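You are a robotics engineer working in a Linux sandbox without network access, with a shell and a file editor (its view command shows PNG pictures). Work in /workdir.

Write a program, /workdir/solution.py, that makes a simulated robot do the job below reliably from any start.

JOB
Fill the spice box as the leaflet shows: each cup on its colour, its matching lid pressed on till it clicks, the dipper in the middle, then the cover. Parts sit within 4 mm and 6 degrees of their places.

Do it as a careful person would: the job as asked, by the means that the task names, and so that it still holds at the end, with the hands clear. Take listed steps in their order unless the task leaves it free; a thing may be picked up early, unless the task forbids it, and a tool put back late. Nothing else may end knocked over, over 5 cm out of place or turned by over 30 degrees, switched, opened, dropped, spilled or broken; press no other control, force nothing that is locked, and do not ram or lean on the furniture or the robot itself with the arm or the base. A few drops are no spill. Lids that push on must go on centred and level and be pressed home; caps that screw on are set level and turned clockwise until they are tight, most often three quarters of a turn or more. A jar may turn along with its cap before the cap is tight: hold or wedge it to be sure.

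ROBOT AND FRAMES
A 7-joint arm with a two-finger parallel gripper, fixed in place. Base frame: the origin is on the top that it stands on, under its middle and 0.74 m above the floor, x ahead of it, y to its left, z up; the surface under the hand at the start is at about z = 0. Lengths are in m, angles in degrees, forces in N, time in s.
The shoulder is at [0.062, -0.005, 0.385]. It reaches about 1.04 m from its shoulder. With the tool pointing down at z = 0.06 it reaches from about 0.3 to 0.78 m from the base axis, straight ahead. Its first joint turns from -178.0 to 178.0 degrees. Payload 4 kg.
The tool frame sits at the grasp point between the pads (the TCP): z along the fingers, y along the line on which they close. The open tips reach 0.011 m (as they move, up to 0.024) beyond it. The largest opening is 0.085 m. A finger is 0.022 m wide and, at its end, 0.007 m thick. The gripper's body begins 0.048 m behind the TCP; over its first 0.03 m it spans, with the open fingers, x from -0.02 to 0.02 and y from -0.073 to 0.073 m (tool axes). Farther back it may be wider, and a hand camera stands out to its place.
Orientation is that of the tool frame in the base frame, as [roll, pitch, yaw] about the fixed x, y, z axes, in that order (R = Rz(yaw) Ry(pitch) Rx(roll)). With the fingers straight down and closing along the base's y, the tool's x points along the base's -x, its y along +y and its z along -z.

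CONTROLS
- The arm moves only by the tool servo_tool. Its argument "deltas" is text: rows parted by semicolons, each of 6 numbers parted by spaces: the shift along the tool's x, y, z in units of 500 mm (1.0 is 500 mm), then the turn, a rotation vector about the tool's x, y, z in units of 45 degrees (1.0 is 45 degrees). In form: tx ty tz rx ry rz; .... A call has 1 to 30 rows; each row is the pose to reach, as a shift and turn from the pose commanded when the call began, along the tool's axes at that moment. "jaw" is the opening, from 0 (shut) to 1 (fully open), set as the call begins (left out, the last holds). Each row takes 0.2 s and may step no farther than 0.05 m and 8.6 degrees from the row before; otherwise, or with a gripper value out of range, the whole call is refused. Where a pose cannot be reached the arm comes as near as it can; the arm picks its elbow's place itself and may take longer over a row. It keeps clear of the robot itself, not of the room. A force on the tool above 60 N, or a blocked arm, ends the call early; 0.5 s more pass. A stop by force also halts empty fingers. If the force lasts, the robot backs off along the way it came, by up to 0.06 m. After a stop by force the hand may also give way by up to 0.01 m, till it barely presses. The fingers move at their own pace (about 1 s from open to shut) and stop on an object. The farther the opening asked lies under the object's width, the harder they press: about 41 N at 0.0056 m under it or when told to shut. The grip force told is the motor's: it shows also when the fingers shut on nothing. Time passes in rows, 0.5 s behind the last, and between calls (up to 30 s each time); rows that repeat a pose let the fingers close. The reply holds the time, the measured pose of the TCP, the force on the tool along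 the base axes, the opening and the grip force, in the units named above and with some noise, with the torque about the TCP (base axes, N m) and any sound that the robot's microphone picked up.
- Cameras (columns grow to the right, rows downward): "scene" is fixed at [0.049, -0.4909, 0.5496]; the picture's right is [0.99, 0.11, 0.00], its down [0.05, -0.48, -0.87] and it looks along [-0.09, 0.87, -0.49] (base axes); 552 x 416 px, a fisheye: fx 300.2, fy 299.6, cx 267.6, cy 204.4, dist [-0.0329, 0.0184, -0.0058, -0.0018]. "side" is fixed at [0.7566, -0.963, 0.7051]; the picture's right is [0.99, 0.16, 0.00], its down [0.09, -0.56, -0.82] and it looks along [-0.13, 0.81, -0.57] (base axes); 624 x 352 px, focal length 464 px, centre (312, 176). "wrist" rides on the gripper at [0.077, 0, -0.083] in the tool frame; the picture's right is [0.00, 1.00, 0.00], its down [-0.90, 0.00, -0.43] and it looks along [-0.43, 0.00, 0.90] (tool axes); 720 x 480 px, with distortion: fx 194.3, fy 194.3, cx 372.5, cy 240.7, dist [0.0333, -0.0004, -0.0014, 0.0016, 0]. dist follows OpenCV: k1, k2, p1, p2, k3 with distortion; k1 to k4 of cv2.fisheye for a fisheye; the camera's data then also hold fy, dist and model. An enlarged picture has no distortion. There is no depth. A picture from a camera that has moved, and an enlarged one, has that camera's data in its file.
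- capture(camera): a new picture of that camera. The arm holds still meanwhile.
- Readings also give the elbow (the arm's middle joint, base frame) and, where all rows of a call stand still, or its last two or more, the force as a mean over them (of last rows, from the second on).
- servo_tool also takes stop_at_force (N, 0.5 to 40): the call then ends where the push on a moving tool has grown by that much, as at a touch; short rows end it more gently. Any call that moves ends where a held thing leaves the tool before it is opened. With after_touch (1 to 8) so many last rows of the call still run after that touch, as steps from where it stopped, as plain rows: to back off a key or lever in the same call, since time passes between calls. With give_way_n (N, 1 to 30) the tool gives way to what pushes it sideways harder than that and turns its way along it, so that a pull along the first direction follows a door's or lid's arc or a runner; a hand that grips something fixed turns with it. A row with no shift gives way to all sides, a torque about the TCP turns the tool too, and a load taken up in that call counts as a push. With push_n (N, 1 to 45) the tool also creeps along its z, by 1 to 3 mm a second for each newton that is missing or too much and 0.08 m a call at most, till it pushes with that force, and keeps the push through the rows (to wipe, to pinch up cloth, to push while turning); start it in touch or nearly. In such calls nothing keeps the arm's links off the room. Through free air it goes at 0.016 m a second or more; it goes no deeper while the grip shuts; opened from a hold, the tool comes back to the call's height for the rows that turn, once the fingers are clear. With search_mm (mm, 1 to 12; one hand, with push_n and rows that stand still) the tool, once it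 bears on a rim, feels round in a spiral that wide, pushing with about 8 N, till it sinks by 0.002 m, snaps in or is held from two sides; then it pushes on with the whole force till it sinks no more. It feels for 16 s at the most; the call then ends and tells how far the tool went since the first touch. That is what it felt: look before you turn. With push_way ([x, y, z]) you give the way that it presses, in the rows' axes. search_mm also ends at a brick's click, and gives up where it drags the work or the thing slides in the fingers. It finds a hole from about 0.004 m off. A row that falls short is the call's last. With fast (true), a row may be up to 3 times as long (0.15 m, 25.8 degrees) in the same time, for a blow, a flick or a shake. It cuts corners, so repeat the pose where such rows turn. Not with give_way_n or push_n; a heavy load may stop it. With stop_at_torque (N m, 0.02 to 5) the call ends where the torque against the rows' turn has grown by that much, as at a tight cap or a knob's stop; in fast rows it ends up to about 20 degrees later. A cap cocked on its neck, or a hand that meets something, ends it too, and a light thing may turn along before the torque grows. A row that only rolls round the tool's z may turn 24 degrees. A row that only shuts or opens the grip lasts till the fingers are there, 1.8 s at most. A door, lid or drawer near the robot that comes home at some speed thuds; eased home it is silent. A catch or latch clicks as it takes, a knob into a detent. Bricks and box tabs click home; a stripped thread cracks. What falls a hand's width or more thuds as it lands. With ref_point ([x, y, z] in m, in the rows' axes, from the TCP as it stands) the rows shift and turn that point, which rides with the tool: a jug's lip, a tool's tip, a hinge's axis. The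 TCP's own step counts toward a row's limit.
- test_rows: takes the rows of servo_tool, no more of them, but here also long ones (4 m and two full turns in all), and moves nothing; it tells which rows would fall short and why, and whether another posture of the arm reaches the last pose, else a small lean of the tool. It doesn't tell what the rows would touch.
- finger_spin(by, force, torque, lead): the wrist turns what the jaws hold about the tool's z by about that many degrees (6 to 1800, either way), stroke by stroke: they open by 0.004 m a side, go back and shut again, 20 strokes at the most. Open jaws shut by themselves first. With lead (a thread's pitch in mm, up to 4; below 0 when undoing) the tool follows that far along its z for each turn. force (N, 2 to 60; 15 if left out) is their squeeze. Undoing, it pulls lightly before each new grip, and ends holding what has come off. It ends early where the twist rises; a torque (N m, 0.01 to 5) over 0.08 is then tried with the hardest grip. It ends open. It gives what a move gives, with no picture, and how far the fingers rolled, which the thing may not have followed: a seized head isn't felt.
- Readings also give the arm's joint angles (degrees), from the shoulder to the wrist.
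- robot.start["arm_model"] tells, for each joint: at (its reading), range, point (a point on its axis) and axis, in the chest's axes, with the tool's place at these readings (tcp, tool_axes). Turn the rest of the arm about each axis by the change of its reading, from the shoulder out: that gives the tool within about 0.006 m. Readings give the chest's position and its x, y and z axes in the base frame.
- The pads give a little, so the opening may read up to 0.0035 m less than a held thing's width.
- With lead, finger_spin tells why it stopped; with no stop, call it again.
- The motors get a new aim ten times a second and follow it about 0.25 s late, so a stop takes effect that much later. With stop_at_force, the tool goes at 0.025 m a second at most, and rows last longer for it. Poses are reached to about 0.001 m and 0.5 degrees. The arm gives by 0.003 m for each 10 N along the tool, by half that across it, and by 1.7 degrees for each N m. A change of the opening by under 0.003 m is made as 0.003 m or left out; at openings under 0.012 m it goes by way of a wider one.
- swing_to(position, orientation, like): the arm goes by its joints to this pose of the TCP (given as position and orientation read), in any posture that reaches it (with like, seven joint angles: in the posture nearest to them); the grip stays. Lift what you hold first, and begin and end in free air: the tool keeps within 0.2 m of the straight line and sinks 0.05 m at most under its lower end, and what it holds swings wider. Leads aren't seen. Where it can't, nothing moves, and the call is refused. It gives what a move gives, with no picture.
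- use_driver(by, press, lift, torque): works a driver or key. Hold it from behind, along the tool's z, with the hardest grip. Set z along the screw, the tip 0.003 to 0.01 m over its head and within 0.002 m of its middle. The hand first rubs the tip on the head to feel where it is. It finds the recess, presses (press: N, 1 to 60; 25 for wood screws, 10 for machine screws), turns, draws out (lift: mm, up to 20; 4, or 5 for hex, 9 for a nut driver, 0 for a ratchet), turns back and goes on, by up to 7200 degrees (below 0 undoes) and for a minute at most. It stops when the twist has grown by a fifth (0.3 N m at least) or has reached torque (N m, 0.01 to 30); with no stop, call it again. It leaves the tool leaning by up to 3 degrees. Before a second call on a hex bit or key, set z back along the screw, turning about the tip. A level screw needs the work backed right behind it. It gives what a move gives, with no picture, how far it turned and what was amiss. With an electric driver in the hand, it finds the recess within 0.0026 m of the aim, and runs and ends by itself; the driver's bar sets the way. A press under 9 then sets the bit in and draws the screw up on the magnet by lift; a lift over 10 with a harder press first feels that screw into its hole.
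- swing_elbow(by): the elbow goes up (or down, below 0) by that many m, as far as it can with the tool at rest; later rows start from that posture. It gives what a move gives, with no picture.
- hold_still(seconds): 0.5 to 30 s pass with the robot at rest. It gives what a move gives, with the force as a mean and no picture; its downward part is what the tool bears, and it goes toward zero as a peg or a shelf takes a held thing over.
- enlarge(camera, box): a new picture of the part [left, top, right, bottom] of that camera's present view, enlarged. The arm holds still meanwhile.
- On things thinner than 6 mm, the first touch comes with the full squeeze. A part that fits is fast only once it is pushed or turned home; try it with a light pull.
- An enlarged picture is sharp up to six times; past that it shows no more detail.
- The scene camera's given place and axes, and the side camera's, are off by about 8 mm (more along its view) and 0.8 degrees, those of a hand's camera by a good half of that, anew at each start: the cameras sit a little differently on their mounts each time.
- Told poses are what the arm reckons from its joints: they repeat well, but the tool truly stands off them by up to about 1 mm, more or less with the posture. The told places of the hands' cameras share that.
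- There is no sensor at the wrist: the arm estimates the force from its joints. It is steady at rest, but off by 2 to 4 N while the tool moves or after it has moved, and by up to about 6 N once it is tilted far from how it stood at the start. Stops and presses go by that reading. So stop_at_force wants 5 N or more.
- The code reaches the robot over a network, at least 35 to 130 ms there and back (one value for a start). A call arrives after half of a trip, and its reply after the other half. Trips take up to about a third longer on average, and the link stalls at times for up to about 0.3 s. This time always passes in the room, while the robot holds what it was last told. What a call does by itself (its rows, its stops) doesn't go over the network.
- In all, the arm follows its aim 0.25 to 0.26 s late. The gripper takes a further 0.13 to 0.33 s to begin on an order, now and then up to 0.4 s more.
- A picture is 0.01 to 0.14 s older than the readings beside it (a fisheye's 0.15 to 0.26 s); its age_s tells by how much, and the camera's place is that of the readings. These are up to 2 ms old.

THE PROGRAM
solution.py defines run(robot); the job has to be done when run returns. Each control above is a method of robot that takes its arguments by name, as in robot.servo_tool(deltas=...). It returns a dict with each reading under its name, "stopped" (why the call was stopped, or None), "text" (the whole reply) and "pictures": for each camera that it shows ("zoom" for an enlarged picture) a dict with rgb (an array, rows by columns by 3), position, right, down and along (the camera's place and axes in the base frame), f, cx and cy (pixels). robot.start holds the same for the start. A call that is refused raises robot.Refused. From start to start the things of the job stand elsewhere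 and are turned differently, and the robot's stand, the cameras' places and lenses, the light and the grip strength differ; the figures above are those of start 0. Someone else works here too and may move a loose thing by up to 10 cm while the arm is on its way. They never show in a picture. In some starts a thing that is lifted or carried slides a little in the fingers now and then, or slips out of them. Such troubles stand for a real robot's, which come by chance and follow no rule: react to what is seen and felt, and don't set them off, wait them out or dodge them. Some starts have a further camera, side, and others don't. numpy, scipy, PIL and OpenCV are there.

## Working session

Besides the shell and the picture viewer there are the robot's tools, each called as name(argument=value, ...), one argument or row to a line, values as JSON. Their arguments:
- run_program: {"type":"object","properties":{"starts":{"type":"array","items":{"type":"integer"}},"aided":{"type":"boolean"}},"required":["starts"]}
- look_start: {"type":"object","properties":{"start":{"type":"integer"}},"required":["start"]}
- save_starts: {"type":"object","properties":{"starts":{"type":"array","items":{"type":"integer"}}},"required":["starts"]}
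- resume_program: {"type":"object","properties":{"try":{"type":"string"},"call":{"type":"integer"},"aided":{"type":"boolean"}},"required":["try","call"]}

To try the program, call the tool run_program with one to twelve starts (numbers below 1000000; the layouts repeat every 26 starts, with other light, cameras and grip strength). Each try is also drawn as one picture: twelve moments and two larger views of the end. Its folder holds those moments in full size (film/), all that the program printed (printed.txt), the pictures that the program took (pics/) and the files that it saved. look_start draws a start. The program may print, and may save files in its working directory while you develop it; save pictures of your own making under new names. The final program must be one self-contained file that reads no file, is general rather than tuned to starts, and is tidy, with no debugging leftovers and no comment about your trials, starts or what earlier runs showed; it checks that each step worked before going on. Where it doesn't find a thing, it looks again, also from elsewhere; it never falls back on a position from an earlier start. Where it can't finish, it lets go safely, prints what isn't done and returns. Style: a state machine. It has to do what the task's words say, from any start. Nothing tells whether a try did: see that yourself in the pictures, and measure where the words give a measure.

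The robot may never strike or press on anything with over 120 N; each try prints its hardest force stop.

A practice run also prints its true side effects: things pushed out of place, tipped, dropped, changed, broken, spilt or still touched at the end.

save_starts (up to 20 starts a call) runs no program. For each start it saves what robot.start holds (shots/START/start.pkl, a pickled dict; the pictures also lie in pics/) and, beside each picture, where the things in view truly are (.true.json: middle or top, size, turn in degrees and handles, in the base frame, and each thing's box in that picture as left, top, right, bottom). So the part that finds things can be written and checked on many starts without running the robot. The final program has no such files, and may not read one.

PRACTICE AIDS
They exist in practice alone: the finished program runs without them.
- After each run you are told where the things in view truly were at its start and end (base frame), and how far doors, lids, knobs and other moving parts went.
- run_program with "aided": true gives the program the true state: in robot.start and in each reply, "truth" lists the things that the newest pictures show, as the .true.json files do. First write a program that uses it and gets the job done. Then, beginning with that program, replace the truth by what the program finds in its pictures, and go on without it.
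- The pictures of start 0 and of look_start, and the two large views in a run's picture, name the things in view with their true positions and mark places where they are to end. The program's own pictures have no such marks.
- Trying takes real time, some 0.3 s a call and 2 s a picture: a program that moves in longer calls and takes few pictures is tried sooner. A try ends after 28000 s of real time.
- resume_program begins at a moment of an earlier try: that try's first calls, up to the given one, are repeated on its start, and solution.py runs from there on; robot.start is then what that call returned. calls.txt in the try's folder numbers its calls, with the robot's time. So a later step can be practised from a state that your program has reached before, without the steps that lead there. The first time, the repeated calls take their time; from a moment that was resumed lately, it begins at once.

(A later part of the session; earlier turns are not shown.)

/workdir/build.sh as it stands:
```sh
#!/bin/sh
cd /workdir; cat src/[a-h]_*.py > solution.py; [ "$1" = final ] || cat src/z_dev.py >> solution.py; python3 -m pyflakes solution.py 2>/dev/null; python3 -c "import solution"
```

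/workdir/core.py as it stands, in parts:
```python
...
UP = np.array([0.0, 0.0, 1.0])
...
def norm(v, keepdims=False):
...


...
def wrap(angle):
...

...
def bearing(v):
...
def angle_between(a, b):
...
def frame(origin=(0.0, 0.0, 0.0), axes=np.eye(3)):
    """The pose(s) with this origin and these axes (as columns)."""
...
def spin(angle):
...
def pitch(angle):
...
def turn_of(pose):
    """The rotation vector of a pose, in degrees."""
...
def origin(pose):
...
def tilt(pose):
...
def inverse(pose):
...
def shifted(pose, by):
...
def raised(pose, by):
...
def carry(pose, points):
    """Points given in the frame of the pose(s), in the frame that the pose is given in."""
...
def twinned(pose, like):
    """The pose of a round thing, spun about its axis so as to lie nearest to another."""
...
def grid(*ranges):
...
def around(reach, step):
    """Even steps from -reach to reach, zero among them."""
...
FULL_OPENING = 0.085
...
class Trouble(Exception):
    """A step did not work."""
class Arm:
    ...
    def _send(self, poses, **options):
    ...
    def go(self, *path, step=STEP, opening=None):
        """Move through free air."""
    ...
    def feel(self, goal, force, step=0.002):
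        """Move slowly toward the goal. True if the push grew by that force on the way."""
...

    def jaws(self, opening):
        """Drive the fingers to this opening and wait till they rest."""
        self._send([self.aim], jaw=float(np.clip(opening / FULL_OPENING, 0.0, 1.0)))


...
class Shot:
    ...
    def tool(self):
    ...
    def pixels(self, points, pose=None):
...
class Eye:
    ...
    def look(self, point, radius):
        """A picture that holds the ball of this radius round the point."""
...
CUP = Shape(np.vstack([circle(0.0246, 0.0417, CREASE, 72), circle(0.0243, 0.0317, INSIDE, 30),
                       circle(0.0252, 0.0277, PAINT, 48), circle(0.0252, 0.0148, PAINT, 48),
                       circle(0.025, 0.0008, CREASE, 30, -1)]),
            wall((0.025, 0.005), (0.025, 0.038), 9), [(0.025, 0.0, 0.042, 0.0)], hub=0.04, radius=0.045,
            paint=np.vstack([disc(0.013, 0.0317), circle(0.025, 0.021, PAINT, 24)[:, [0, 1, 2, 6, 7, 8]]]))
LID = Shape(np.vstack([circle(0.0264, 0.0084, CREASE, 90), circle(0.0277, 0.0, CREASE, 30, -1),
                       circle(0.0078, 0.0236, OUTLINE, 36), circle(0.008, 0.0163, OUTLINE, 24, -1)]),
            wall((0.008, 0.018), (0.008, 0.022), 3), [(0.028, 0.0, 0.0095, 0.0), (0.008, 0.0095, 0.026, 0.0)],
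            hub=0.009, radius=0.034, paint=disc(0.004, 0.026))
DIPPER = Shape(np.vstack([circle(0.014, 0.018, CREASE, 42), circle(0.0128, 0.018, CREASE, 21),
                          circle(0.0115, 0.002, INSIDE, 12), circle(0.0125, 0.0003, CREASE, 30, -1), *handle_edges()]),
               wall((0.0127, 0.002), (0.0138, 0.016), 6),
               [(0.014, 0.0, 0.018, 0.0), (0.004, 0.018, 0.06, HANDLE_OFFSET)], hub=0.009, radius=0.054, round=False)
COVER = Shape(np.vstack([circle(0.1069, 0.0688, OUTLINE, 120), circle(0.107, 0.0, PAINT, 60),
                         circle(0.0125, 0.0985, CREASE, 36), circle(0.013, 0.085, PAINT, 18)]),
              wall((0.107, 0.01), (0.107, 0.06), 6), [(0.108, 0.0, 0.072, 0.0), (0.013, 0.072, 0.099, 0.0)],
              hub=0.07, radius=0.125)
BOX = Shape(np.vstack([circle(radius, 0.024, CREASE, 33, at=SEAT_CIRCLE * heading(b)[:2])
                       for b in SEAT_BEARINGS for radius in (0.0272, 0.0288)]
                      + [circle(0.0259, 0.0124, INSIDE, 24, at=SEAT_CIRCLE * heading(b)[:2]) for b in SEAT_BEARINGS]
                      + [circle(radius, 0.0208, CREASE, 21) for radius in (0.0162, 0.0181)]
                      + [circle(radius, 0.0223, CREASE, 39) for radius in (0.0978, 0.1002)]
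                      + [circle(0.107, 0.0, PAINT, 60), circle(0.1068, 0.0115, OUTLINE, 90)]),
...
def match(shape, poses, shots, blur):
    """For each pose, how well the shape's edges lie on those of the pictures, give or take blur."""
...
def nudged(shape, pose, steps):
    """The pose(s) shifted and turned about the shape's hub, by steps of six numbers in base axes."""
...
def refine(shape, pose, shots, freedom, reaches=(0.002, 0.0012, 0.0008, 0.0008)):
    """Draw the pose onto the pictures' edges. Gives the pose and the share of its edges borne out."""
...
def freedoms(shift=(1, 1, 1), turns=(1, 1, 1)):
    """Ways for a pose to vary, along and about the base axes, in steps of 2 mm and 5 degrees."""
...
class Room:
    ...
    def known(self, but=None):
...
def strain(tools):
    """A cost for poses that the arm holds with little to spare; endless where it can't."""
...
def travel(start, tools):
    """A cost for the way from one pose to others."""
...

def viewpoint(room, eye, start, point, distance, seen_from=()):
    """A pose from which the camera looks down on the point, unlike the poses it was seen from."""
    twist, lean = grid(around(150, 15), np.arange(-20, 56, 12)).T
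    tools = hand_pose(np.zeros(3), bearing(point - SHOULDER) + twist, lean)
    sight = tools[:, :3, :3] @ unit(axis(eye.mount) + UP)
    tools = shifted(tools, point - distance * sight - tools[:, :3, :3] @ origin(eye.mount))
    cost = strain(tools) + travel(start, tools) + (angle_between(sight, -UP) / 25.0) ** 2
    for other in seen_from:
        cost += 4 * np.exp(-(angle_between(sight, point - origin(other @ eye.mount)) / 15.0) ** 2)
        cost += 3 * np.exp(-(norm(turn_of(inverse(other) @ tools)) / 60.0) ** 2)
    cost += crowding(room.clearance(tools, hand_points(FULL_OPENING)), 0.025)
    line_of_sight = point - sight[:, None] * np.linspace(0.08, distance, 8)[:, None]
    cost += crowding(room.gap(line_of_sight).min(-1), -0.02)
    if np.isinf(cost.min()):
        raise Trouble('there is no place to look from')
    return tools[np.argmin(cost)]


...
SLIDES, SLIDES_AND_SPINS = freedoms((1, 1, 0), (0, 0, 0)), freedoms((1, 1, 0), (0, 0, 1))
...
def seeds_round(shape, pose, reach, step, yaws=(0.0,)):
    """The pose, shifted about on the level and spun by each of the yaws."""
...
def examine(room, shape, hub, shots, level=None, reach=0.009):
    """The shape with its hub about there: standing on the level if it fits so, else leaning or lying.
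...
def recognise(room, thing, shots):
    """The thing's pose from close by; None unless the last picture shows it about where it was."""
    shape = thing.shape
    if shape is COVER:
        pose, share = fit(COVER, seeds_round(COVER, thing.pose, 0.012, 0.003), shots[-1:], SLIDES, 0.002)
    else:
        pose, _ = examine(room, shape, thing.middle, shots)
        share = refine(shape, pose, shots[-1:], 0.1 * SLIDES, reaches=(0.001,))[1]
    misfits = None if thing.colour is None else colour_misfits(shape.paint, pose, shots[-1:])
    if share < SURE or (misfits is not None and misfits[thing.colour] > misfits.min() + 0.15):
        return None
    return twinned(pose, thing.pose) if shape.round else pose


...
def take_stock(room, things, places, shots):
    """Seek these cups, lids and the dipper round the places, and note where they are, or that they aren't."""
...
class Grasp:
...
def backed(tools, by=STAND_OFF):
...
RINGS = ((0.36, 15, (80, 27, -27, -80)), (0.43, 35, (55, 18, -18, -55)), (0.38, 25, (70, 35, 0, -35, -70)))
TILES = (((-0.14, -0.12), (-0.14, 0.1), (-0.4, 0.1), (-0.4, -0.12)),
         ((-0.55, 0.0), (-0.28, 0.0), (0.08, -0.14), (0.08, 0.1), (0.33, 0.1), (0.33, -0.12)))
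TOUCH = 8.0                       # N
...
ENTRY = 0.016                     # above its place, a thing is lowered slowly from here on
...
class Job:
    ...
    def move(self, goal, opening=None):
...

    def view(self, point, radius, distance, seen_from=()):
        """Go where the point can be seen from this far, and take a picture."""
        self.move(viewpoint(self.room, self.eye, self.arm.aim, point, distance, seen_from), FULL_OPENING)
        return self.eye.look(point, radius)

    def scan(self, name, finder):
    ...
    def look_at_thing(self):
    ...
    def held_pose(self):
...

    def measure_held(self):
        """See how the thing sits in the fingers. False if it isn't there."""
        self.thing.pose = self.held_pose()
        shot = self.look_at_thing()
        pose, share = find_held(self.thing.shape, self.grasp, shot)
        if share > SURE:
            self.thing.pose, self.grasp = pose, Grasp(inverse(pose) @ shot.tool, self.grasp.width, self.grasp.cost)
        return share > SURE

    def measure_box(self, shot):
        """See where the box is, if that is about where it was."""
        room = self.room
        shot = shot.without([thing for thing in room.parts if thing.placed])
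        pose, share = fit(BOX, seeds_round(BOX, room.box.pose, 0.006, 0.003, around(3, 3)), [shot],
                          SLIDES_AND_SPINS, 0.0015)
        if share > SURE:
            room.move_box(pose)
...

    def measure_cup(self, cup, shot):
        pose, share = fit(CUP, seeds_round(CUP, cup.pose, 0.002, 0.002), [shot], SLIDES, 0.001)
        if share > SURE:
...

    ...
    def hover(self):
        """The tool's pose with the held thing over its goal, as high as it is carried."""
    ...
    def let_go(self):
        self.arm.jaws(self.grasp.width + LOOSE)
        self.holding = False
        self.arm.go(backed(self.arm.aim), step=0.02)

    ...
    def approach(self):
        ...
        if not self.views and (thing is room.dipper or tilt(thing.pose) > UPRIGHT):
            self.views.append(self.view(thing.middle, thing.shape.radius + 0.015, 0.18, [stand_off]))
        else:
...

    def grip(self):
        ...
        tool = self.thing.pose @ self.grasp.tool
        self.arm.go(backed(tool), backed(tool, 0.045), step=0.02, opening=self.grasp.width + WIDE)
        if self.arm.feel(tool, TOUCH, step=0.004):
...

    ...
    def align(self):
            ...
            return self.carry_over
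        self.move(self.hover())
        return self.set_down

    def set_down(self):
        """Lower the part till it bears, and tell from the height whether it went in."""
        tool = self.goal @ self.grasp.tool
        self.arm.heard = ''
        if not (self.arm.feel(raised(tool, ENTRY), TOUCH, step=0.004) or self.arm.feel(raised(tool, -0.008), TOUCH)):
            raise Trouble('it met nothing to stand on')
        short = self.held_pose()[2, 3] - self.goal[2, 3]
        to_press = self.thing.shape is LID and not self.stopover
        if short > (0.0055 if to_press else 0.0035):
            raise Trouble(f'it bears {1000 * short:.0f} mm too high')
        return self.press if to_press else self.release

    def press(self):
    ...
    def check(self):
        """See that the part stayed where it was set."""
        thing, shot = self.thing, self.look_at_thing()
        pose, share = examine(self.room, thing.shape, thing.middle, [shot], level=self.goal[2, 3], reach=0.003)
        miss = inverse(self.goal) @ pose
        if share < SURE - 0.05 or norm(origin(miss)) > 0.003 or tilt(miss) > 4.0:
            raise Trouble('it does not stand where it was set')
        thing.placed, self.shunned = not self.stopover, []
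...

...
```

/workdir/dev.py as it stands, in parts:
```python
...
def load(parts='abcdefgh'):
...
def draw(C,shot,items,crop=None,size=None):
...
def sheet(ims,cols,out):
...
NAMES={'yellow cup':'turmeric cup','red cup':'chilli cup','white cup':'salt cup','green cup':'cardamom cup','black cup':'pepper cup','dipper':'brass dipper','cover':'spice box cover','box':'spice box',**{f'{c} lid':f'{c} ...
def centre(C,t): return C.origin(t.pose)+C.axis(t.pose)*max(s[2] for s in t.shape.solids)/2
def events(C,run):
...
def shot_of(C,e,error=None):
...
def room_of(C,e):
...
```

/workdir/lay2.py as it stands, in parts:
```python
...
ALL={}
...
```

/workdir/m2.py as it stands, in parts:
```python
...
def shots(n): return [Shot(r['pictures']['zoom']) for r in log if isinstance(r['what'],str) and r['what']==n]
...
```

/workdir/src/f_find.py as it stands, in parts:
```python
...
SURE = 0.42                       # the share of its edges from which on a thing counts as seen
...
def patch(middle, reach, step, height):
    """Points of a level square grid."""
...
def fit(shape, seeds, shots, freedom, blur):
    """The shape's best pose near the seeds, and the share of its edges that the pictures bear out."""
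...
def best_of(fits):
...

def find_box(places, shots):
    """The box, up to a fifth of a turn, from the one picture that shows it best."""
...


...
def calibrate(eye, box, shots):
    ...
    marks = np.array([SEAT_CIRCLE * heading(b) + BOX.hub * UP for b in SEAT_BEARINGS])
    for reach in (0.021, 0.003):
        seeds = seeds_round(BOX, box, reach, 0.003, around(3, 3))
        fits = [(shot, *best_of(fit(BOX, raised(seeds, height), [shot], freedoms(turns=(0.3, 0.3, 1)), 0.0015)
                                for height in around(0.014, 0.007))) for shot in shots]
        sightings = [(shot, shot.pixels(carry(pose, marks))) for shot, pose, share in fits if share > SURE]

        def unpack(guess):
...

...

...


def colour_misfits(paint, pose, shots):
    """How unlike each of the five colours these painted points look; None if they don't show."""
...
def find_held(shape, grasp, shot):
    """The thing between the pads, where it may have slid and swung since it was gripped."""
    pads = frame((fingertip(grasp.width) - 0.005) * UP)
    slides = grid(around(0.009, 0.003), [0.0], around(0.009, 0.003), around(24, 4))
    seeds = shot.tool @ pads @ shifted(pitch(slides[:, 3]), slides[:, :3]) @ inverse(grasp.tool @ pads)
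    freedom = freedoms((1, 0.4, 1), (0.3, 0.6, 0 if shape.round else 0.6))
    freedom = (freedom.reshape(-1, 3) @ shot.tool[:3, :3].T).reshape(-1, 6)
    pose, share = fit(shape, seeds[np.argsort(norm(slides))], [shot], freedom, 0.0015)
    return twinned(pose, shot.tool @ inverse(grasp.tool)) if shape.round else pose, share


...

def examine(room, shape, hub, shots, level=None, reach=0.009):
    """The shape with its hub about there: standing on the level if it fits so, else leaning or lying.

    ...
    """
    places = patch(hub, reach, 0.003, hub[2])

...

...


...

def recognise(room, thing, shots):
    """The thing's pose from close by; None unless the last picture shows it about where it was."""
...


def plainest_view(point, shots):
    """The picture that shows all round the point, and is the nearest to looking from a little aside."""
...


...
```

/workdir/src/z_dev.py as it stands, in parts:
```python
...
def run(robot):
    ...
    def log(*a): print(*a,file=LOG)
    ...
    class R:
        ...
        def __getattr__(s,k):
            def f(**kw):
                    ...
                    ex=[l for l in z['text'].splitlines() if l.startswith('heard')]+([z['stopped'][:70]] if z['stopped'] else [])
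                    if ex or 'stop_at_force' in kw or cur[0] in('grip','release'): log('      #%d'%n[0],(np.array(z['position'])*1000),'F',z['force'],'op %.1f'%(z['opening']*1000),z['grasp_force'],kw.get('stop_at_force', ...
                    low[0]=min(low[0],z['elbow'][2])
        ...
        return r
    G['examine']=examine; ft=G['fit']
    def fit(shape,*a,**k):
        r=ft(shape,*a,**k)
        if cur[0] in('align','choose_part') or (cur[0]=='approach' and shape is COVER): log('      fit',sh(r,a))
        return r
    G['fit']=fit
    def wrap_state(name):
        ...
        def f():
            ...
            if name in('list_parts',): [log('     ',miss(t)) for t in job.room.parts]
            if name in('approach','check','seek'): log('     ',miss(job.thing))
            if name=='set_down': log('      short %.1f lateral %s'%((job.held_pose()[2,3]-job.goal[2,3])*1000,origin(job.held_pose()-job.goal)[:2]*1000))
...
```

View /workdir/v/a.png

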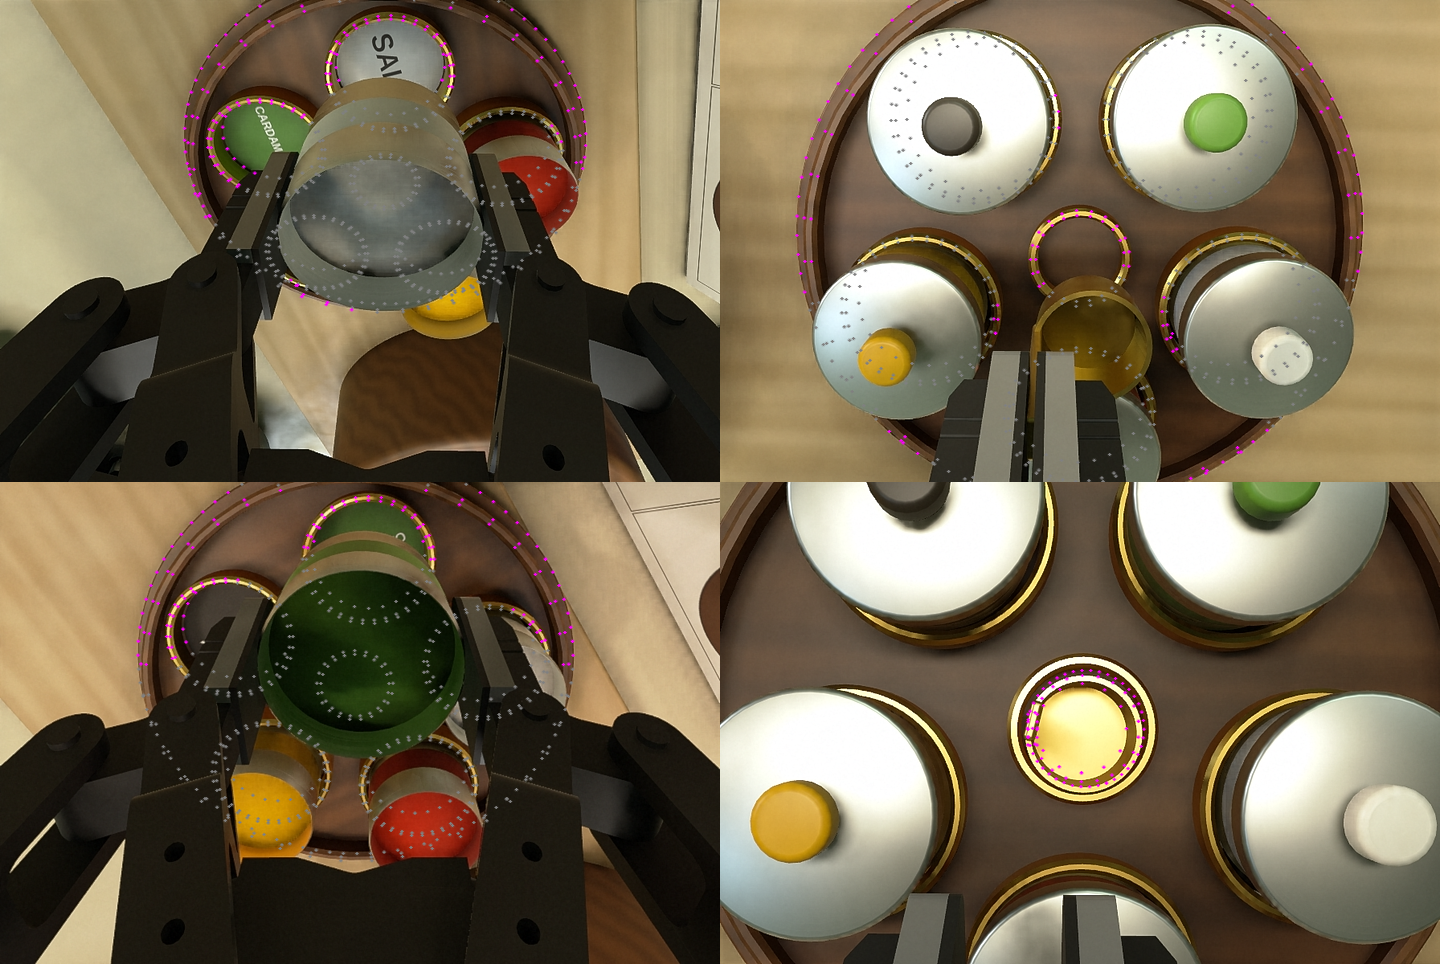

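```bash
cd /workdir && python3 - <<'EOF'
p='/workdir/src/f_find.py'; s=open(p).read()
s=s.replace('''def find_box(places''','''def polish(shape, seeds, shots, freedom, keep=12):
    """Like fit, but from many starts: edges that run close together make for false fits near the true one."""
    likely = np.argsort(-match(shape, seeds, shots, 0.001))[:keep]
    best = best_of(refine(shape, pose, shots, freedom) for pose in seeds[likely])
    steps = 0.7 * np.vstack([freedom, -freedom]) * np.repeat([1.0, 0.04 / shape.radius], 3)
    while True:
        beside = best_of(refine(shape, pose, shots, freedom, (0.001, 0.0008, 0.0008))
                         for pose in nudged(shape, best[0], steps))
        if beside[1] < best[1] + 0.004:
            return best
        best = beside


def find_box(places''')
s=s.replace('''    slides = grid(around(0.009, 0.003), [0.0], around(0.009, 0.003), around(24, 4))
''','''    slides = grid(around(0.01, 0.002), [0.0], around(0.01, 0.002), around(27, 3))
''')
s=s.replace('''    pose, share = fit(shape, seeds[np.argsort(norm(slides))], [shot], freedom, 0.0015)
''','''    slight = (norm(slides[:, :3]) < 0.003) & (np.abs(slides[:, 3]) < 4)
    (pose, share), slid = (polish(shape, some, [shot], freedom, 25) for some in (seeds[slight], seeds[~slight]))
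    if slid[1] > share + 0.02:
        pose, share = slid
''')
s=s.replace('''        sightings = [(shot, shot.pixels(carry(pose, marks))) for shot, pose, share in fits if share > SURE]
''','''        sightings = [(shot, shot.pixels(carry(polish(BOX, pose[None], [shot], freedom)[0], marks)))
                     for shot, pose, share in fits if share > SURE]
''').replace("[shot], freedoms(turns=(0.3, 0.3, 1)), 0.0015)","[shot], freedom, 0.0015)").replace('''    for reach in (0.021, 0.003):
''','''    freedom = freedoms(turns=(0.3, 0.3, 1))
    for reach in (0.021, 0.003):
''')
open(p,'w').write(s)
EOF
cat > t12.py <<'EOF'
from dev import *
C=load('abcdefgh'); np.set_printoptions(precision=1,suppress=True,legacy='1.25',linewidth=200); ims=[]; rng=np.random.default_rng(1)
for run in sys.argv[1:]:
  E=events(C,run)
  for i,e in enumerate(E):
    if e.holding and (e.state=='recover' or (e.state=='align' and (E[i-1].state=='align' or e.thing=='cover'))) and not ('9' in run and e.call>90):
        s=shot_of(C,e); room,t=room_of(C,e); g=C.Grasp(*e.grasp,0); t0=time.time()
        p,q=C.find_held(t.shape,g,s); tr=e.truth[NAMES[t.name]]; d=C.inverse(s.tool)@p@g.tool; t0=time.time()-t0
        t.pose=p; out=[]
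        for k in range(4):
            pads=C.frame([0,0,0.015]); sl=C.shifted(C.pitch(rng.uniform(-22,22)),rng.uniform(-0.008,0.008,3)*[1,0,1])
            g2=C.Grasp(C.inverse(p)@s.tool@pads@sl@C.inverse(pads),g.width,0); p2,q2=C.find_held(t.shape,g2,s); out.append('%.1f/%.2f'%(C.norm(C.origin(p2-p))*1000,q2))
        print(run,e.call,t.name,'%.1fs share %.2f'%(t0,q),'slid',C.origin(d)*1000,C.turn_of(d),'err',(centre(C,t)-tr['centre'])*1000,'tilt %.1f'%C.tilt(p),tr['tilt'],*out)
EOF
python3 t12.py 010_start4 010_start9
```

```text
010_start4 53 yellow cup 0.4s share 0.79 slid [ 1.3 -0.4 -0.2] [ 0.4 -0.7 -0. ] err [-0.4  0.1  0.1] tilt 0.6 1 0.0/0.79 0.0/0.79 0.0/0.79 0.0/0.79
010_start4 69 red cup 0.4s share 0.74 slid [ 0.6 -0.5 -0.1] [-0.1  0.8 -0. ] err [-0.7  0.1 -0.2] tilt 0.9 0 0.0/0.74 0.0/0.74 0.0/0.74 0.0/0.74
010_start4 84 white cup 0.4s share 0.70 slid [ 1.5 -0.5 -1. ] [-0.2  0.5  0. ] err [-1.2  0.8  0.8] tilt 0.6 0 0.0/0.70 0.0/0.70 0.0/0.69 0.1/0.70
010_start4 89 white cup 0.5s share 0.67 slid [-4.7 -0.1 -0.6] [ 1.4 13.6  0.1] err [ 1.4  3.6 -8.6] tilt 13.8 17 0.0/0.66 0.0/0.66 0.0/0.66 0.1/0.66
010_start4 93 white cup 0.4s share 0.76 slid [-9.1 -0.5 -4.5] [-0.2  8.4 -0. ] err [-1.6  0.8  0.3] tilt 8.5 8 0.0/0.76 0.0/0.76 11.2/0.60 0.0/0.76
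010_start4 110 green cup 0.4s share 0.78 slid [ 1.1 -0.5 -0.4] [-0.2  0.6 -0.1] err [-0.4  0.4 -0. ] tilt 0.5 0 0.0/0.77 0.0/0.78 0.0/0.77 0.0/0.77
010_start4 125 black cup 0.4s share 0.79 slid [ 1.5 -0.5 -0.9] [-0.1  0.3 -0. ] err [-1.2  0.3  0.2] tilt 0.4 0 0.0/0.79 0.0/0.80 0.0/0.79 0.0/0.79
010_start4 140 yellow lid 0.4s share 0.74 slid [ 2.5 -0.5 -1.6] [-0.2 -0.   0. ] err [-1.   0.7  0.7] tilt 0.1 0 0.0/0.74 0.0/0.74 0.0/0.74 0.0/0.74
010_start4 156 red lid 0.3s share 0.74 slid [ 2.1 -0.6 -0.8] [-0.5 -0.2  0. ] err [-0.3 -0.   1.5] tilt 0.4 0 0.0/0.73 0.0/0.73 0.0/0.73 0.0/0.74
010_start4 172 white lid 0.3s share 0.73 slid [ 1.8 -0.9 -1.3] [-1.   0.3  0. ] err [-1.   0.4  0.9] tilt 1.0 0 0.0/0.73 0.0/0.74 0.0/0.73 0.0/0.73
010_start4 188 green lid 0.3s share 0.75 slid [ 1.9 -0.7 -1.3] [-0.4  0.   0. ] err [-0.8  0.2  1.8] tilt 0.6 0 0.0/0.74 0.0/0.74 0.0/0.74 0.0/0.74
010_start4 205 black lid 0.4s share 0.76 slid [ 2.3 -0.6 -1.9] [-0.3 -0.   0. ] err [-0.8  0.   0.8] tilt 0.3 0 0.0/0.77 0.0/0.76 0.0/0.77 0.0/0.77
010_start4 224 dipper 0.6s share 0.64 slid [ 1.4 -1.  -1.8] [-0.7  0.8  2.9] err [-1.  -0.4  0.9] tilt 0.9 0 0.0/0.64 0.0/0.65 0.0/0.64 0.0/0.65
010_start4 240 cover 0.5s share 0.65 slid [ 1.1 -0.2 -1.4] [-0.  -0.4  0. ] err [-1.1 -0.4  1. ] tilt 0.4 0 0.0/0.65 0.0/0.65 0.0/0.65 0.0/0.65
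010_start9 40 yellow cup 0.4s share 0.75 slid [-1.4  1.2  0.1] [-0.   0.3  0. ] err [-0.6  0.6  0.2] tilt 0.5 0 0.0/0.75 0.0/0.75 0.0/0.75 0.0/0.74
010_start9 57 red cup 0.4s share 0.72 slid [-2.6  1.1  0.5] [-0.1  0.7 -0. ] err [-0.2  1.3 -0.3] tilt 0.7 0 0.0/0.72 0.0/0.72 0.0/0.72 0.0/0.72
010_start9 72 white cup 0.4s share 0.73 slid [-1.1  1.1  0.4] [-0.1  0.4 -0. ] err [-0.9  0.7  0.5] tilt 0.6 0 0.0/0.73 0.0/0.73 0.0/0.73 0.0/0.73
010_start9 87 green cup 0.4s share 0.73 slid [-1.1  1.2  0.8] [-0.1  0.8 -0. ] err [-0.8  0.6 -0.1] tilt 1.0 0 0.0/0.73 0.0/0.73 0.0/0.73 0.0/0.73
```

```bash
cd /workdir && cat > t14.py <<'EOF'
from dev import *
from lay2 import ALL
C=load('abcdefgh'); np.set_printoptions(precision=2,suppress=True,legacy='1.25',linewidth=200)
P=[]
for s,T in ALL.items():
    if 'pale work board' not in T: continue
    b=T['pale work board']; B=C.shifted(C.spin(float(b['yaw'])),b['centre'])
    P+=[C.carry(C.inverse(B),np.array([t['centre']]))[0,:2] for k,t in T.items() if 'cup' in k or 'lid' in k or 'dipper' in k]
P=np.array(P); print(P.min(0),P.max(0)); print(np.histogram2d(*P.T,[np.arange(-0.6,0.21,0.1),np.arange(-0.3,0.31,0.1)])[0].astype(int))
E=[e for e in events(C,'010_start4') if e.state=='list_parts']; room,_=room_of(C,E[0]); S=[shot_of(C,e) for e in E[:4]]
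places=C.carry(room.board.pose,C.grid(C.around(0.66,0.004),C.around(0.3,0.004),[0.0])); t=time.time()
C.take_stock(room,room.parts[:-1],places,S); print(time.time()-t,[p.name for p in room.parts if p.pose is None])
sheet([draw(C,s,[(p.shape,p.pose,(255,0,255)) for p in room.known()]) for s in S],2,'v/a.png')
EOF
python3 t14.py
```

```text
[-0.5  -0.18] [0.03 0.21]
[[ 0  0  0  0  0  0]
 [ 0  4 11 16 11  0]
 [ 0 10 10 12 12  0]
 [ 0  7 29 30  4  1]
 [ 0  6 21 28  3  0]
 [ 0  3  0  0  1  0]
 [ 0  1  0  0  0  0]
 [ 0  0  0  0  0  0]]
6.185281991958618 ['yellow cup']
```

View /workdir/v/a.png

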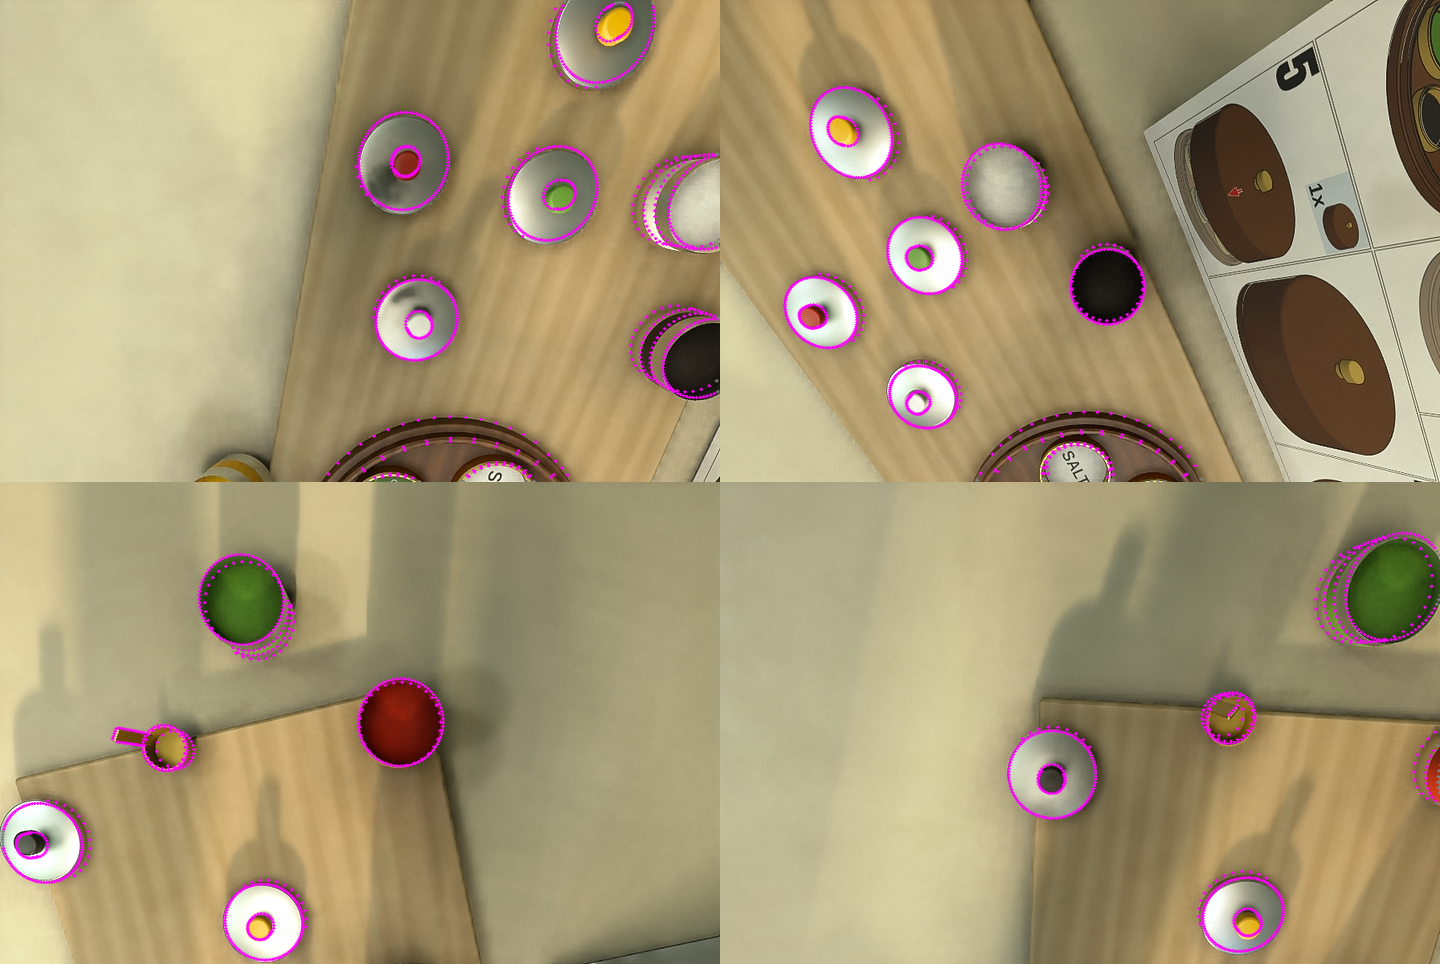

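```bash
cd /workdir && cat > ed.py <<'EOF'
def edit(name,*pairs):
    import glob
    p=glob.glob(f'/workdir/src/{name}_*.py'); p=[x for x in p if 'collect' not in x][0]; s=open(p).read()
    for a,b in zip(pairs[::2],pairs[1::2]):
        assert s.count(a)==1,(s.count(a),a)
        s=s.replace(a,b)
    open(p,'w').write(s)
EOF
python3 - <<'EOF'
from ed import edit
edit('b','''    def jaws(self, opening):''','''    def feel_round(self, force, reach):
        """Bear down with that force, and feel round in a spiral for a way to sink."""
        self._send([self.aim] * 2, push_n=force, search_mm=1000 * reach, push_way=list(-self.aim[2, :3]))
        self.aim = self.pose

    def jaws(self, opening):''')
edit('f','''        pose, _ = examine(room, shape, thing.middle, shots)
''','''        pose, _ = examine(room, shape, thing.middle, shots)
        if tilt(pose) < 0.1:
            pose, _ = polish(shape, pose[None], shots, SLIDES if shape.round else SLIDES_AND_SPINS)
''','''        pose, share = fit(COVER, seeds_round(COVER, thing.pose, 0.012, 0.003), shots[-1:], SLIDES, 0.002)''',
'''        pose, share = polish(COVER, seeds_round(COVER, thing.pose, 0.016, 0.001), shots[-1:], SLIDES)''',
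'''around(0.01, 0.002), [0.0], around(0.01, 0.002), around(27, 3))''','''around(0.01, 0.002), [0.0], around(0.014, 0.002), around(27, 3))''')
edit('h','''TILES = (((-0.14, -0.12), (-0.14, 0.1), (-0.4, 0.1), (-0.4, -0.12)),
         ((-0.55, 0.0), (-0.28, 0.0), (0.08, -0.14), (0.08, 0.1), (0.33, 0.1), (0.33, -0.12)))''',
'''TILES = (((-0.11, -0.1), (-0.13, 0.09), (-0.39, 0.09), (-0.38, -0.08)), ((-0.25, 0.0), (0.05, 0.1), (0.06, -0.14)),
         ((-0.25, -0.2), (-0.55, 0.0), (0.33, 0.1), (0.33, -0.12)))''',
'''        pose, share = fit(BOX, seeds_round(BOX, room.box.pose, 0.006, 0.003, around(3, 3)), [shot],
                          SLIDES_AND_SPINS, 0.0015)
''','''        pose, share = polish(BOX, seeds_round(BOX, room.box.pose, 0.006, 0.001, around(3, 1)), [shot], SLIDES_AND_SPINS)
''',
'''fit(CUP, seeds_round(CUP, cup.pose, 0.002, 0.002), [shot], SLIDES, 0.001)''','''polish(CUP, seeds_round(CUP, cup.pose, 0.004, 0.001), [shot], SLIDES)''',
'''backed(tool, 0.045), step=0.02''','''backed(tool, 0.035), step=0.02''',
'''        self.move(self.hover())
        return self.set_down
''','''        self.move(self.hover())
        if thing is not room.cover:
            self.arm.go(raised(self.goal, ENTRY) @ self.grasp.tool, step=0.012)
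        return self.set_down
''',
'''        if not (self.arm.feel(raised(tool, ENTRY), TOUCH, step=0.004) or self.arm.feel(raised(tool, -0.008), TOUCH)):
            raise Trouble('it met nothing to stand on')
        short = self.held_pose()[2, 3] - self.goal[2, 3]
        to_press = self.thing.shape is LID and not self.stopover
        if short > (0.0055 if to_press else 0.0035):
            raise Trouble(f'it bears {1000 * short:.0f} mm too high')
        return self.press if to_press else self.release
''','''        touched = self.thing is self.room.cover and self.arm.feel(raised(tool, ENTRY), TOUCH, step=0.004)
        if not (touched or self.arm.feel(raised(tool, -0.008), TOUCH)):
            raise Trouble('it met nothing to stand on')
        to_press = self.thing.shape is LID and not self.stopover
        allowed = 0.0055 if to_press else 0.0035
        if allowed < self.shortfall() < ENTRY - 0.001:
            self.arm.feel_round(10.0, 0.003)
        if self.shortfall() > allowed:
            raise Trouble(f'it bears {1000 * self.shortfall():.0f} mm too high')
        return self.press if to_press else self.release
''',
'''    def measure_held(self):''','''    def shortfall(self):
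        return self.held_pose()[2, 3] - self.goal[2, 3]

    def measure_held(self):''',
'''        self.holding = False
        self.arm.go(backed(self.arm.aim), step=0.02)''','''        self.holding, self.arm.aim = False, self.arm.pose
        self.arm.go(backed(self.arm.aim), step=0.02)''',
'''        thing, shot = self.thing, self.look_at_thing()
        pose, share = examine(self.room, thing.shape, thing.middle, [shot], level=self.goal[2, 3], reach=0.003)
        miss = inverse(self.goal) @ pose
        if share < SURE - 0.05 or norm(origin(miss)) > 0.003 or tilt(miss) > 4.0:
''','''        thing = self.thing
        if thing is self.room.dipper:
            self.move(side_view(self.room, self.eye, self.arm.aim, thing))
        pose, share = examine(self.room, thing.shape, thing.middle, [self.look_at_thing()], self.goal[2, 3], 0.003)
        miss = inverse(self.goal) @ pose
        askew = tilt(miss) if thing.shape.round or self.stopover else norm(turn_of(miss))
        if share < SURE - 0.05 or norm(origin(miss)) > 0.0035 or askew > 5.0:
''')
edit('z',"if ex or 'stop_at_force' in kw or","if 'search_mm' in kw: ex.append(' | '.join(l for l in z['text'].splitlines() if 'search' in l or 'feel' in l or 'felt' in l or 'touch' in l))\n                    if ex or 'stop_at_force' in kw or",
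"G['examine']=examine; ft=G['fit']","G['examine']=examine; ft=G['polish']","G['fit']=fit","G['polish']=fit",
"if cur[0] in('align','choose_part') or (cur[0]=='approach' and shape is COVER): log","if (cur[0] in('align','choose_part') and len(a)==3) or (cur[0]=='approach' and shape is COVER): log")
EOF
cat > t15.py <<'EOF'
from dev import *
C=load('abcdefgh'); np.set_printoptions(precision=1,suppress=True,legacy='1.25',linewidth=200); ims=[]
for e in events(C,'010_start4'):
  if e.call in(214,216,223,230):
    room,t=room_of(C,e); s=shot_of(C,e); d=C.origin(s.pose)-t.middle
    print(e.call,C.angle_between(d,C.UP),C.wrap(C.bearing(d)-C.bearing(t.pose[:3,0])),C.norm(d))
    ims.append(draw(C,s,[],(t.middle+0.01*C.UP,0.045),400))
sheet(ims,4,'v/a.png')
EOF
python3 t15.py
```

```text
214 4.242399257079085 169.62893556377117 0.17679862590737386
216 11.279939237166882 -78.77538681875491 0.2205385994428478
223 20.997655041814134 -79.47431371592154 0.16118404535552913
230 3.4649678634788814 -5.287076950549704 0.2307614790262961
```

View /workdir/v/a.png

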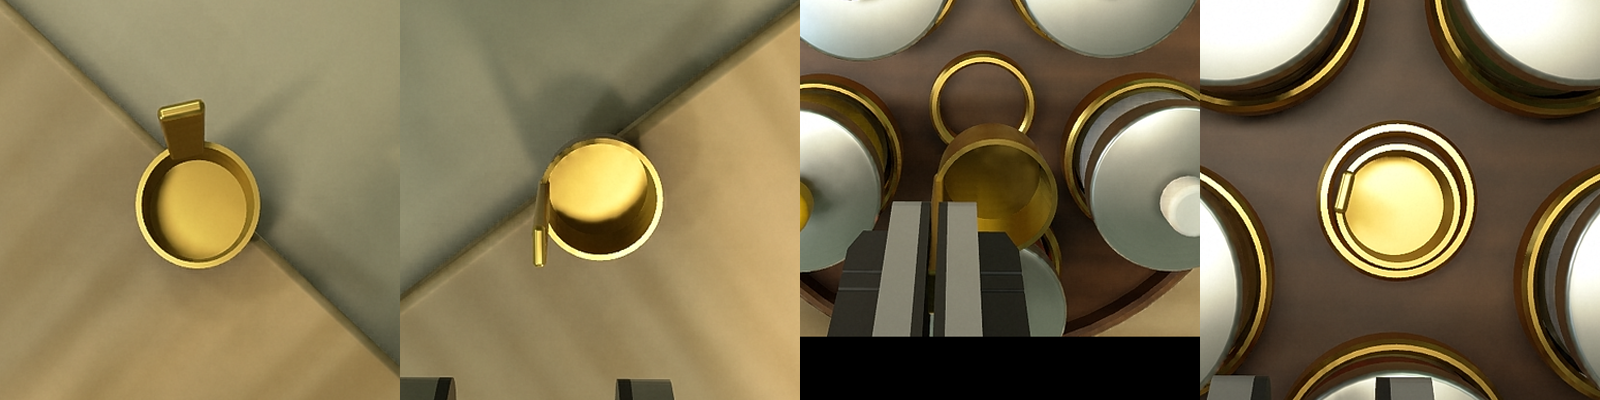

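```bash
cd /workdir && python3 - <<'EOF'
from ed import edit
edit('e','''def viewpoint(room, eye, start, point, distance, seen_from=()):
    """A pose from which the camera looks down on the point, unlike the poses it was seen from."""
    twist, lean = grid(around(150, 15), np.arange(-20, 56, 12)).T''','''def viewpoint(room, eye, start, point, distance, seen_from=(), along=None):
    """A pose from which the camera looks down on the point (or along this way), unlike those it was seen from."""
    twist, lean = grid(around(150, 15), np.arange(-20, 56, 6)).T''',
'''    cost = strain(tools) + travel(start, tools) + (angle_between(sight, -UP) / 25.0) ** 2
''','''    cost = strain(tools) + travel(start, tools)
    cost += (angle_between(sight, -UP) / 25.0 if along is None else angle_between(sight, along) / 7.0) ** 2
''')
s=open('src/f_find.py').read()
a=s.index('def recognise('); b=s.index('def plainest_view(')
s=s[:a]+'''def recognise(room, thing, shots, level=None):
    """The thing's pose from close by; None unless the last picture shows it about where it was."""
    shape = thing.shape
    pose, _ = examine(room, shape, thing.middle, shots, level)
    if tilt(pose) < 0.1:
        seeds = seeds_round(shape, pose, 0.001, 0.001, [0.0] if shape.round else around(30, 3))
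        pose, _ = polish(shape, seeds, shots, SLIDES if shape.round else SLIDES_AND_SPINS)
    share = refine(shape, pose, shots[-1:], 0.1 * SLIDES, reaches=(0.001,))[1]
    misfits = None if thing.colour is None else colour_misfits(shape.paint, pose, shots[-1:])
    if share < SURE or (misfits is not None and misfits[thing.colour] > misfits.min() + 0.15):
        return None
    return twinned(pose, thing.pose) if shape.round else pose


'''+s[b:]
open('src/f_find.py','w').write(s)
edit('f',"def examine(room, shape, hub, shots, level=None, reach=0.009):","def examine(room, shape, hub, shots, level=None):","places = patch(hub, reach, 0.003, hub[2])","places = patch(hub, 0.009, 0.003, hub[2])")
edit('h','''    def view(self, point, radius, distance, seen_from=()):
        """Go where the point can be seen from this far, and take a picture."""
        self.move(viewpoint(self.room, self.eye, self.arm.aim, point, distance, seen_from), FULL_OPENING)
        return self.eye.look(point, radius)
''','''    def view(self, point, radius, distance, seen_from=(), along=None):
        """Go where the point can be seen from this far, and take a picture."""
        self.move(viewpoint(self.room, self.eye, self.arm.aim, point, distance, seen_from, along), FULL_OPENING)
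        return self.eye.look(point, radius)

    def side_view(self, seen_from=()):
        """A close picture of the part; of a standing dipper, one that faces its handle."""
        thing = self.thing
        along = 0.3 * thing.pose[:3, 0] - UP if thing.shape is DIPPER and tilt(thing.pose) < 45 else None
        return self.view(thing.middle, thing.shape.radius + 0.015, 0.2, seen_from, along)
''','self.views.append(self.view(thing.middle, thing.shape.radius + 0.015, 0.18, [stand_off]))','self.views.append(self.side_view([stand_off]))',
'''        thing = self.thing
        if thing is self.room.dipper:
            self.move(side_view(self.room, self.eye, self.arm.aim, thing))
        pose, share = examine(self.room, thing.shape, thing.middle, [self.look_at_thing()], self.goal[2, 3], 0.003)
        miss = inverse(self.goal) @ pose
        askew = tilt(miss) if thing.shape.round or self.stopover else norm(turn_of(miss))
        if share < SURE - 0.05 or norm(origin(miss)) > 0.0035 or askew > 5.0:
            raise Trouble('it does not stand where it was set')
        thing.placed, self.shunned = not self.stopover, []
        return self.choose_part
''','''        thing, self.shunned = self.thing, []
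        if self.stopover:
            return self.choose_part
        shot = self.side_view() if thing.shape is DIPPER else self.look_at_thing()
        pose = recognise(self.room, thing, [shot], self.goal[2, 3])
        if pose is None:
            raise Trouble('it is not where it was set')
        thing.pose, miss = pose, inverse(self.goal) @ pose
        if norm(origin(miss)) > 0.0035 or norm(turn_of(miss)) > 5.0:
            raise Trouble('it does not sit as it should')
        thing.placed = True
        return self.choose_part
''')
edit('z',"if name in('approach','check','seek'): log('     ',miss(job.thing))","if name in('approach','check','seek'): log('     ',miss(job.thing),'' if name!='check' else 'goal %s y%.1f'%(origin(job.goal)*1000,bearing(job.goal[:3,0])))")
EOF
./build.sh; cat > t15.py <<'EOF'
from dev import *
C=load('abcdefgh'); np.set_printoptions(precision=1,suppress=True,legacy='1.25',linewidth=200); ims=[]
for e in events(C,'010_start4'):
  if e.state in('check','approach'):
    room,t=room_of(C,e); s=shot_of(C,e); t0=time.time(); p=C.recognise(room,t,[s],e.goal[2,3] if e.state=='check' else None); t0=time.time()-t0
    if p is None: print(e.call,t.name,None); continue
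    t.pose=p; tr=e.truth[NAMES[t.name]]
    print(e.call,t.name,'%.1fs'%t0,(centre(C,t)-tr['centre'])*1000,round(C.tilt(p)),round(C.bearing(p[:3,0])),tr['yaw'],t.colour is not None and C.colour_misfits(t.shape.paint,p,[s]).round(1))
EOF
python3 t15.py
```

```text
44 yellow cup 0.2s [-0.3 -0.1  0.8] 19 -176 -129.0 [0.3 0.8 0.9 0.6 0.9]
46 yellow cup 0.2s [-0.2  0.1  0.6] 18 -176 -129.0 [0.1 0.8 0.9 0.7 1. ]
59 yellow cup 0.3s [-0.9  0.5  0. ] 0 120 169.0 [0.1 0.8 0.8 0.7 1.1]
62 red cup 0.3s [-1.   0.3  0. ] 0 18 -63.0 [0.8 0.4 1.  1.1 0.8]
75 red cup 0.3s [-0.7  0.1 -0. ] 0 -15 -96.0 [0.7 0.2 0.9 1.1 0.9]
77 white cup 0.3s [-1.4  0.2  0. ] 0 7 41.0 [0.8 0.8 0.1 0.8 0.7]
99 white cup 0.3s [-0.1  0.8  0. ] 0 45 80.0 [0.8 0.9 0.  0.8 0.9]
102 green cup 0.3s [-0.7  0.4 -0. ] 0 11 171.0 [1.  1.5 1.2 0.4 0.9]
116 green cup 0.3s [-0.3 -0.3 -0. ] 0 -75 86.0 [0.7 1.3 0.9 0.3 1.1]
118 black cup 0.3s [-0.3 -0.   0. ] 0 18 -177.0 [1.1 0.9 0.9 0.8 0. ]
131 black cup 0.3s [-0.7  0.3  0. ] 0 0 165.0 [1.1 1.  0.9 0.8 0. ]
133 yellow lid 0.3s [-1.6  0.1 -0. ] 0 3 45.0 [0.1 0.9 0.8 0.7 1.1]
147 yellow lid 0.3s [-1.5  0.6  0. ] 0 -30 13.0 [0.1 0.9 0.8 0.7 1.1]
149 red lid 0.3s [-1.1 -0.6 -0. ] 0 18 45.0 [0.8 0.1 0.8 1.2 0.8]
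163 red lid 0.3s [-1.  -0.1  0. ] 0 -15 13.0 [0.8 0.1 0.8 1.2 1. ]
165 white lid 0.3s [-1.3 -0.2 -0. ] 0 1 -100.0 [0.8 0.9 0.  0.8 0.9]
179 white lid 0.3s [-1.3  0.2  0. ] 0 -15 -116.0 [0.9 0.9 0.  0.8 0.9]
181 green lid 0.3s [-1.4  0.  -0. ] 0 5 45.0 [0.6 1.1 0.7 0.2 0.8]
195 green lid 0.3s [-1.1 -0.1  0. ] 0 0 41.0 [0.7 1.2 0.7 0.2 0.9]
197 black lid 0.3s [-1.2  0.3 -0. ] 0 5 -23.0 [1.1 1.  0.9 0.8 0.1]
212 black lid 0.3s [-0.8  0.2  0. ] 0 -30 -59.0 [1.1 1.  0.9 0.8 0. ]
214 dipper 0.9s [-0.7 -0.1 -0. ] 0 98 99.0 False
216 dipper 0.9s [-0.8 -0.2 -0. ] 0 89 99.0 False
230 dipper 0.9s [-1.1 -0.4  0. ] 0 -70 -148.0 False
234 cover 0.3s [-0.5  0.3 -0.5] 0 0 45.0 False
247 cover 0.3s [-1.1  0.4 -0.5] 0 46 91.0 False
```

```bash
cd /workdir && python3 -c "
from ed import edit
edit('f','misfits.min() + 0.15','misfits.min() + 0.25')" && ./build.sh && (for i in 1 2 3 4 5 6; do sleep 200; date; top -bn1 | head -14 | tail -12; done > /tmp/top.txt 2>&1 &)
```

```text
(no output)
```

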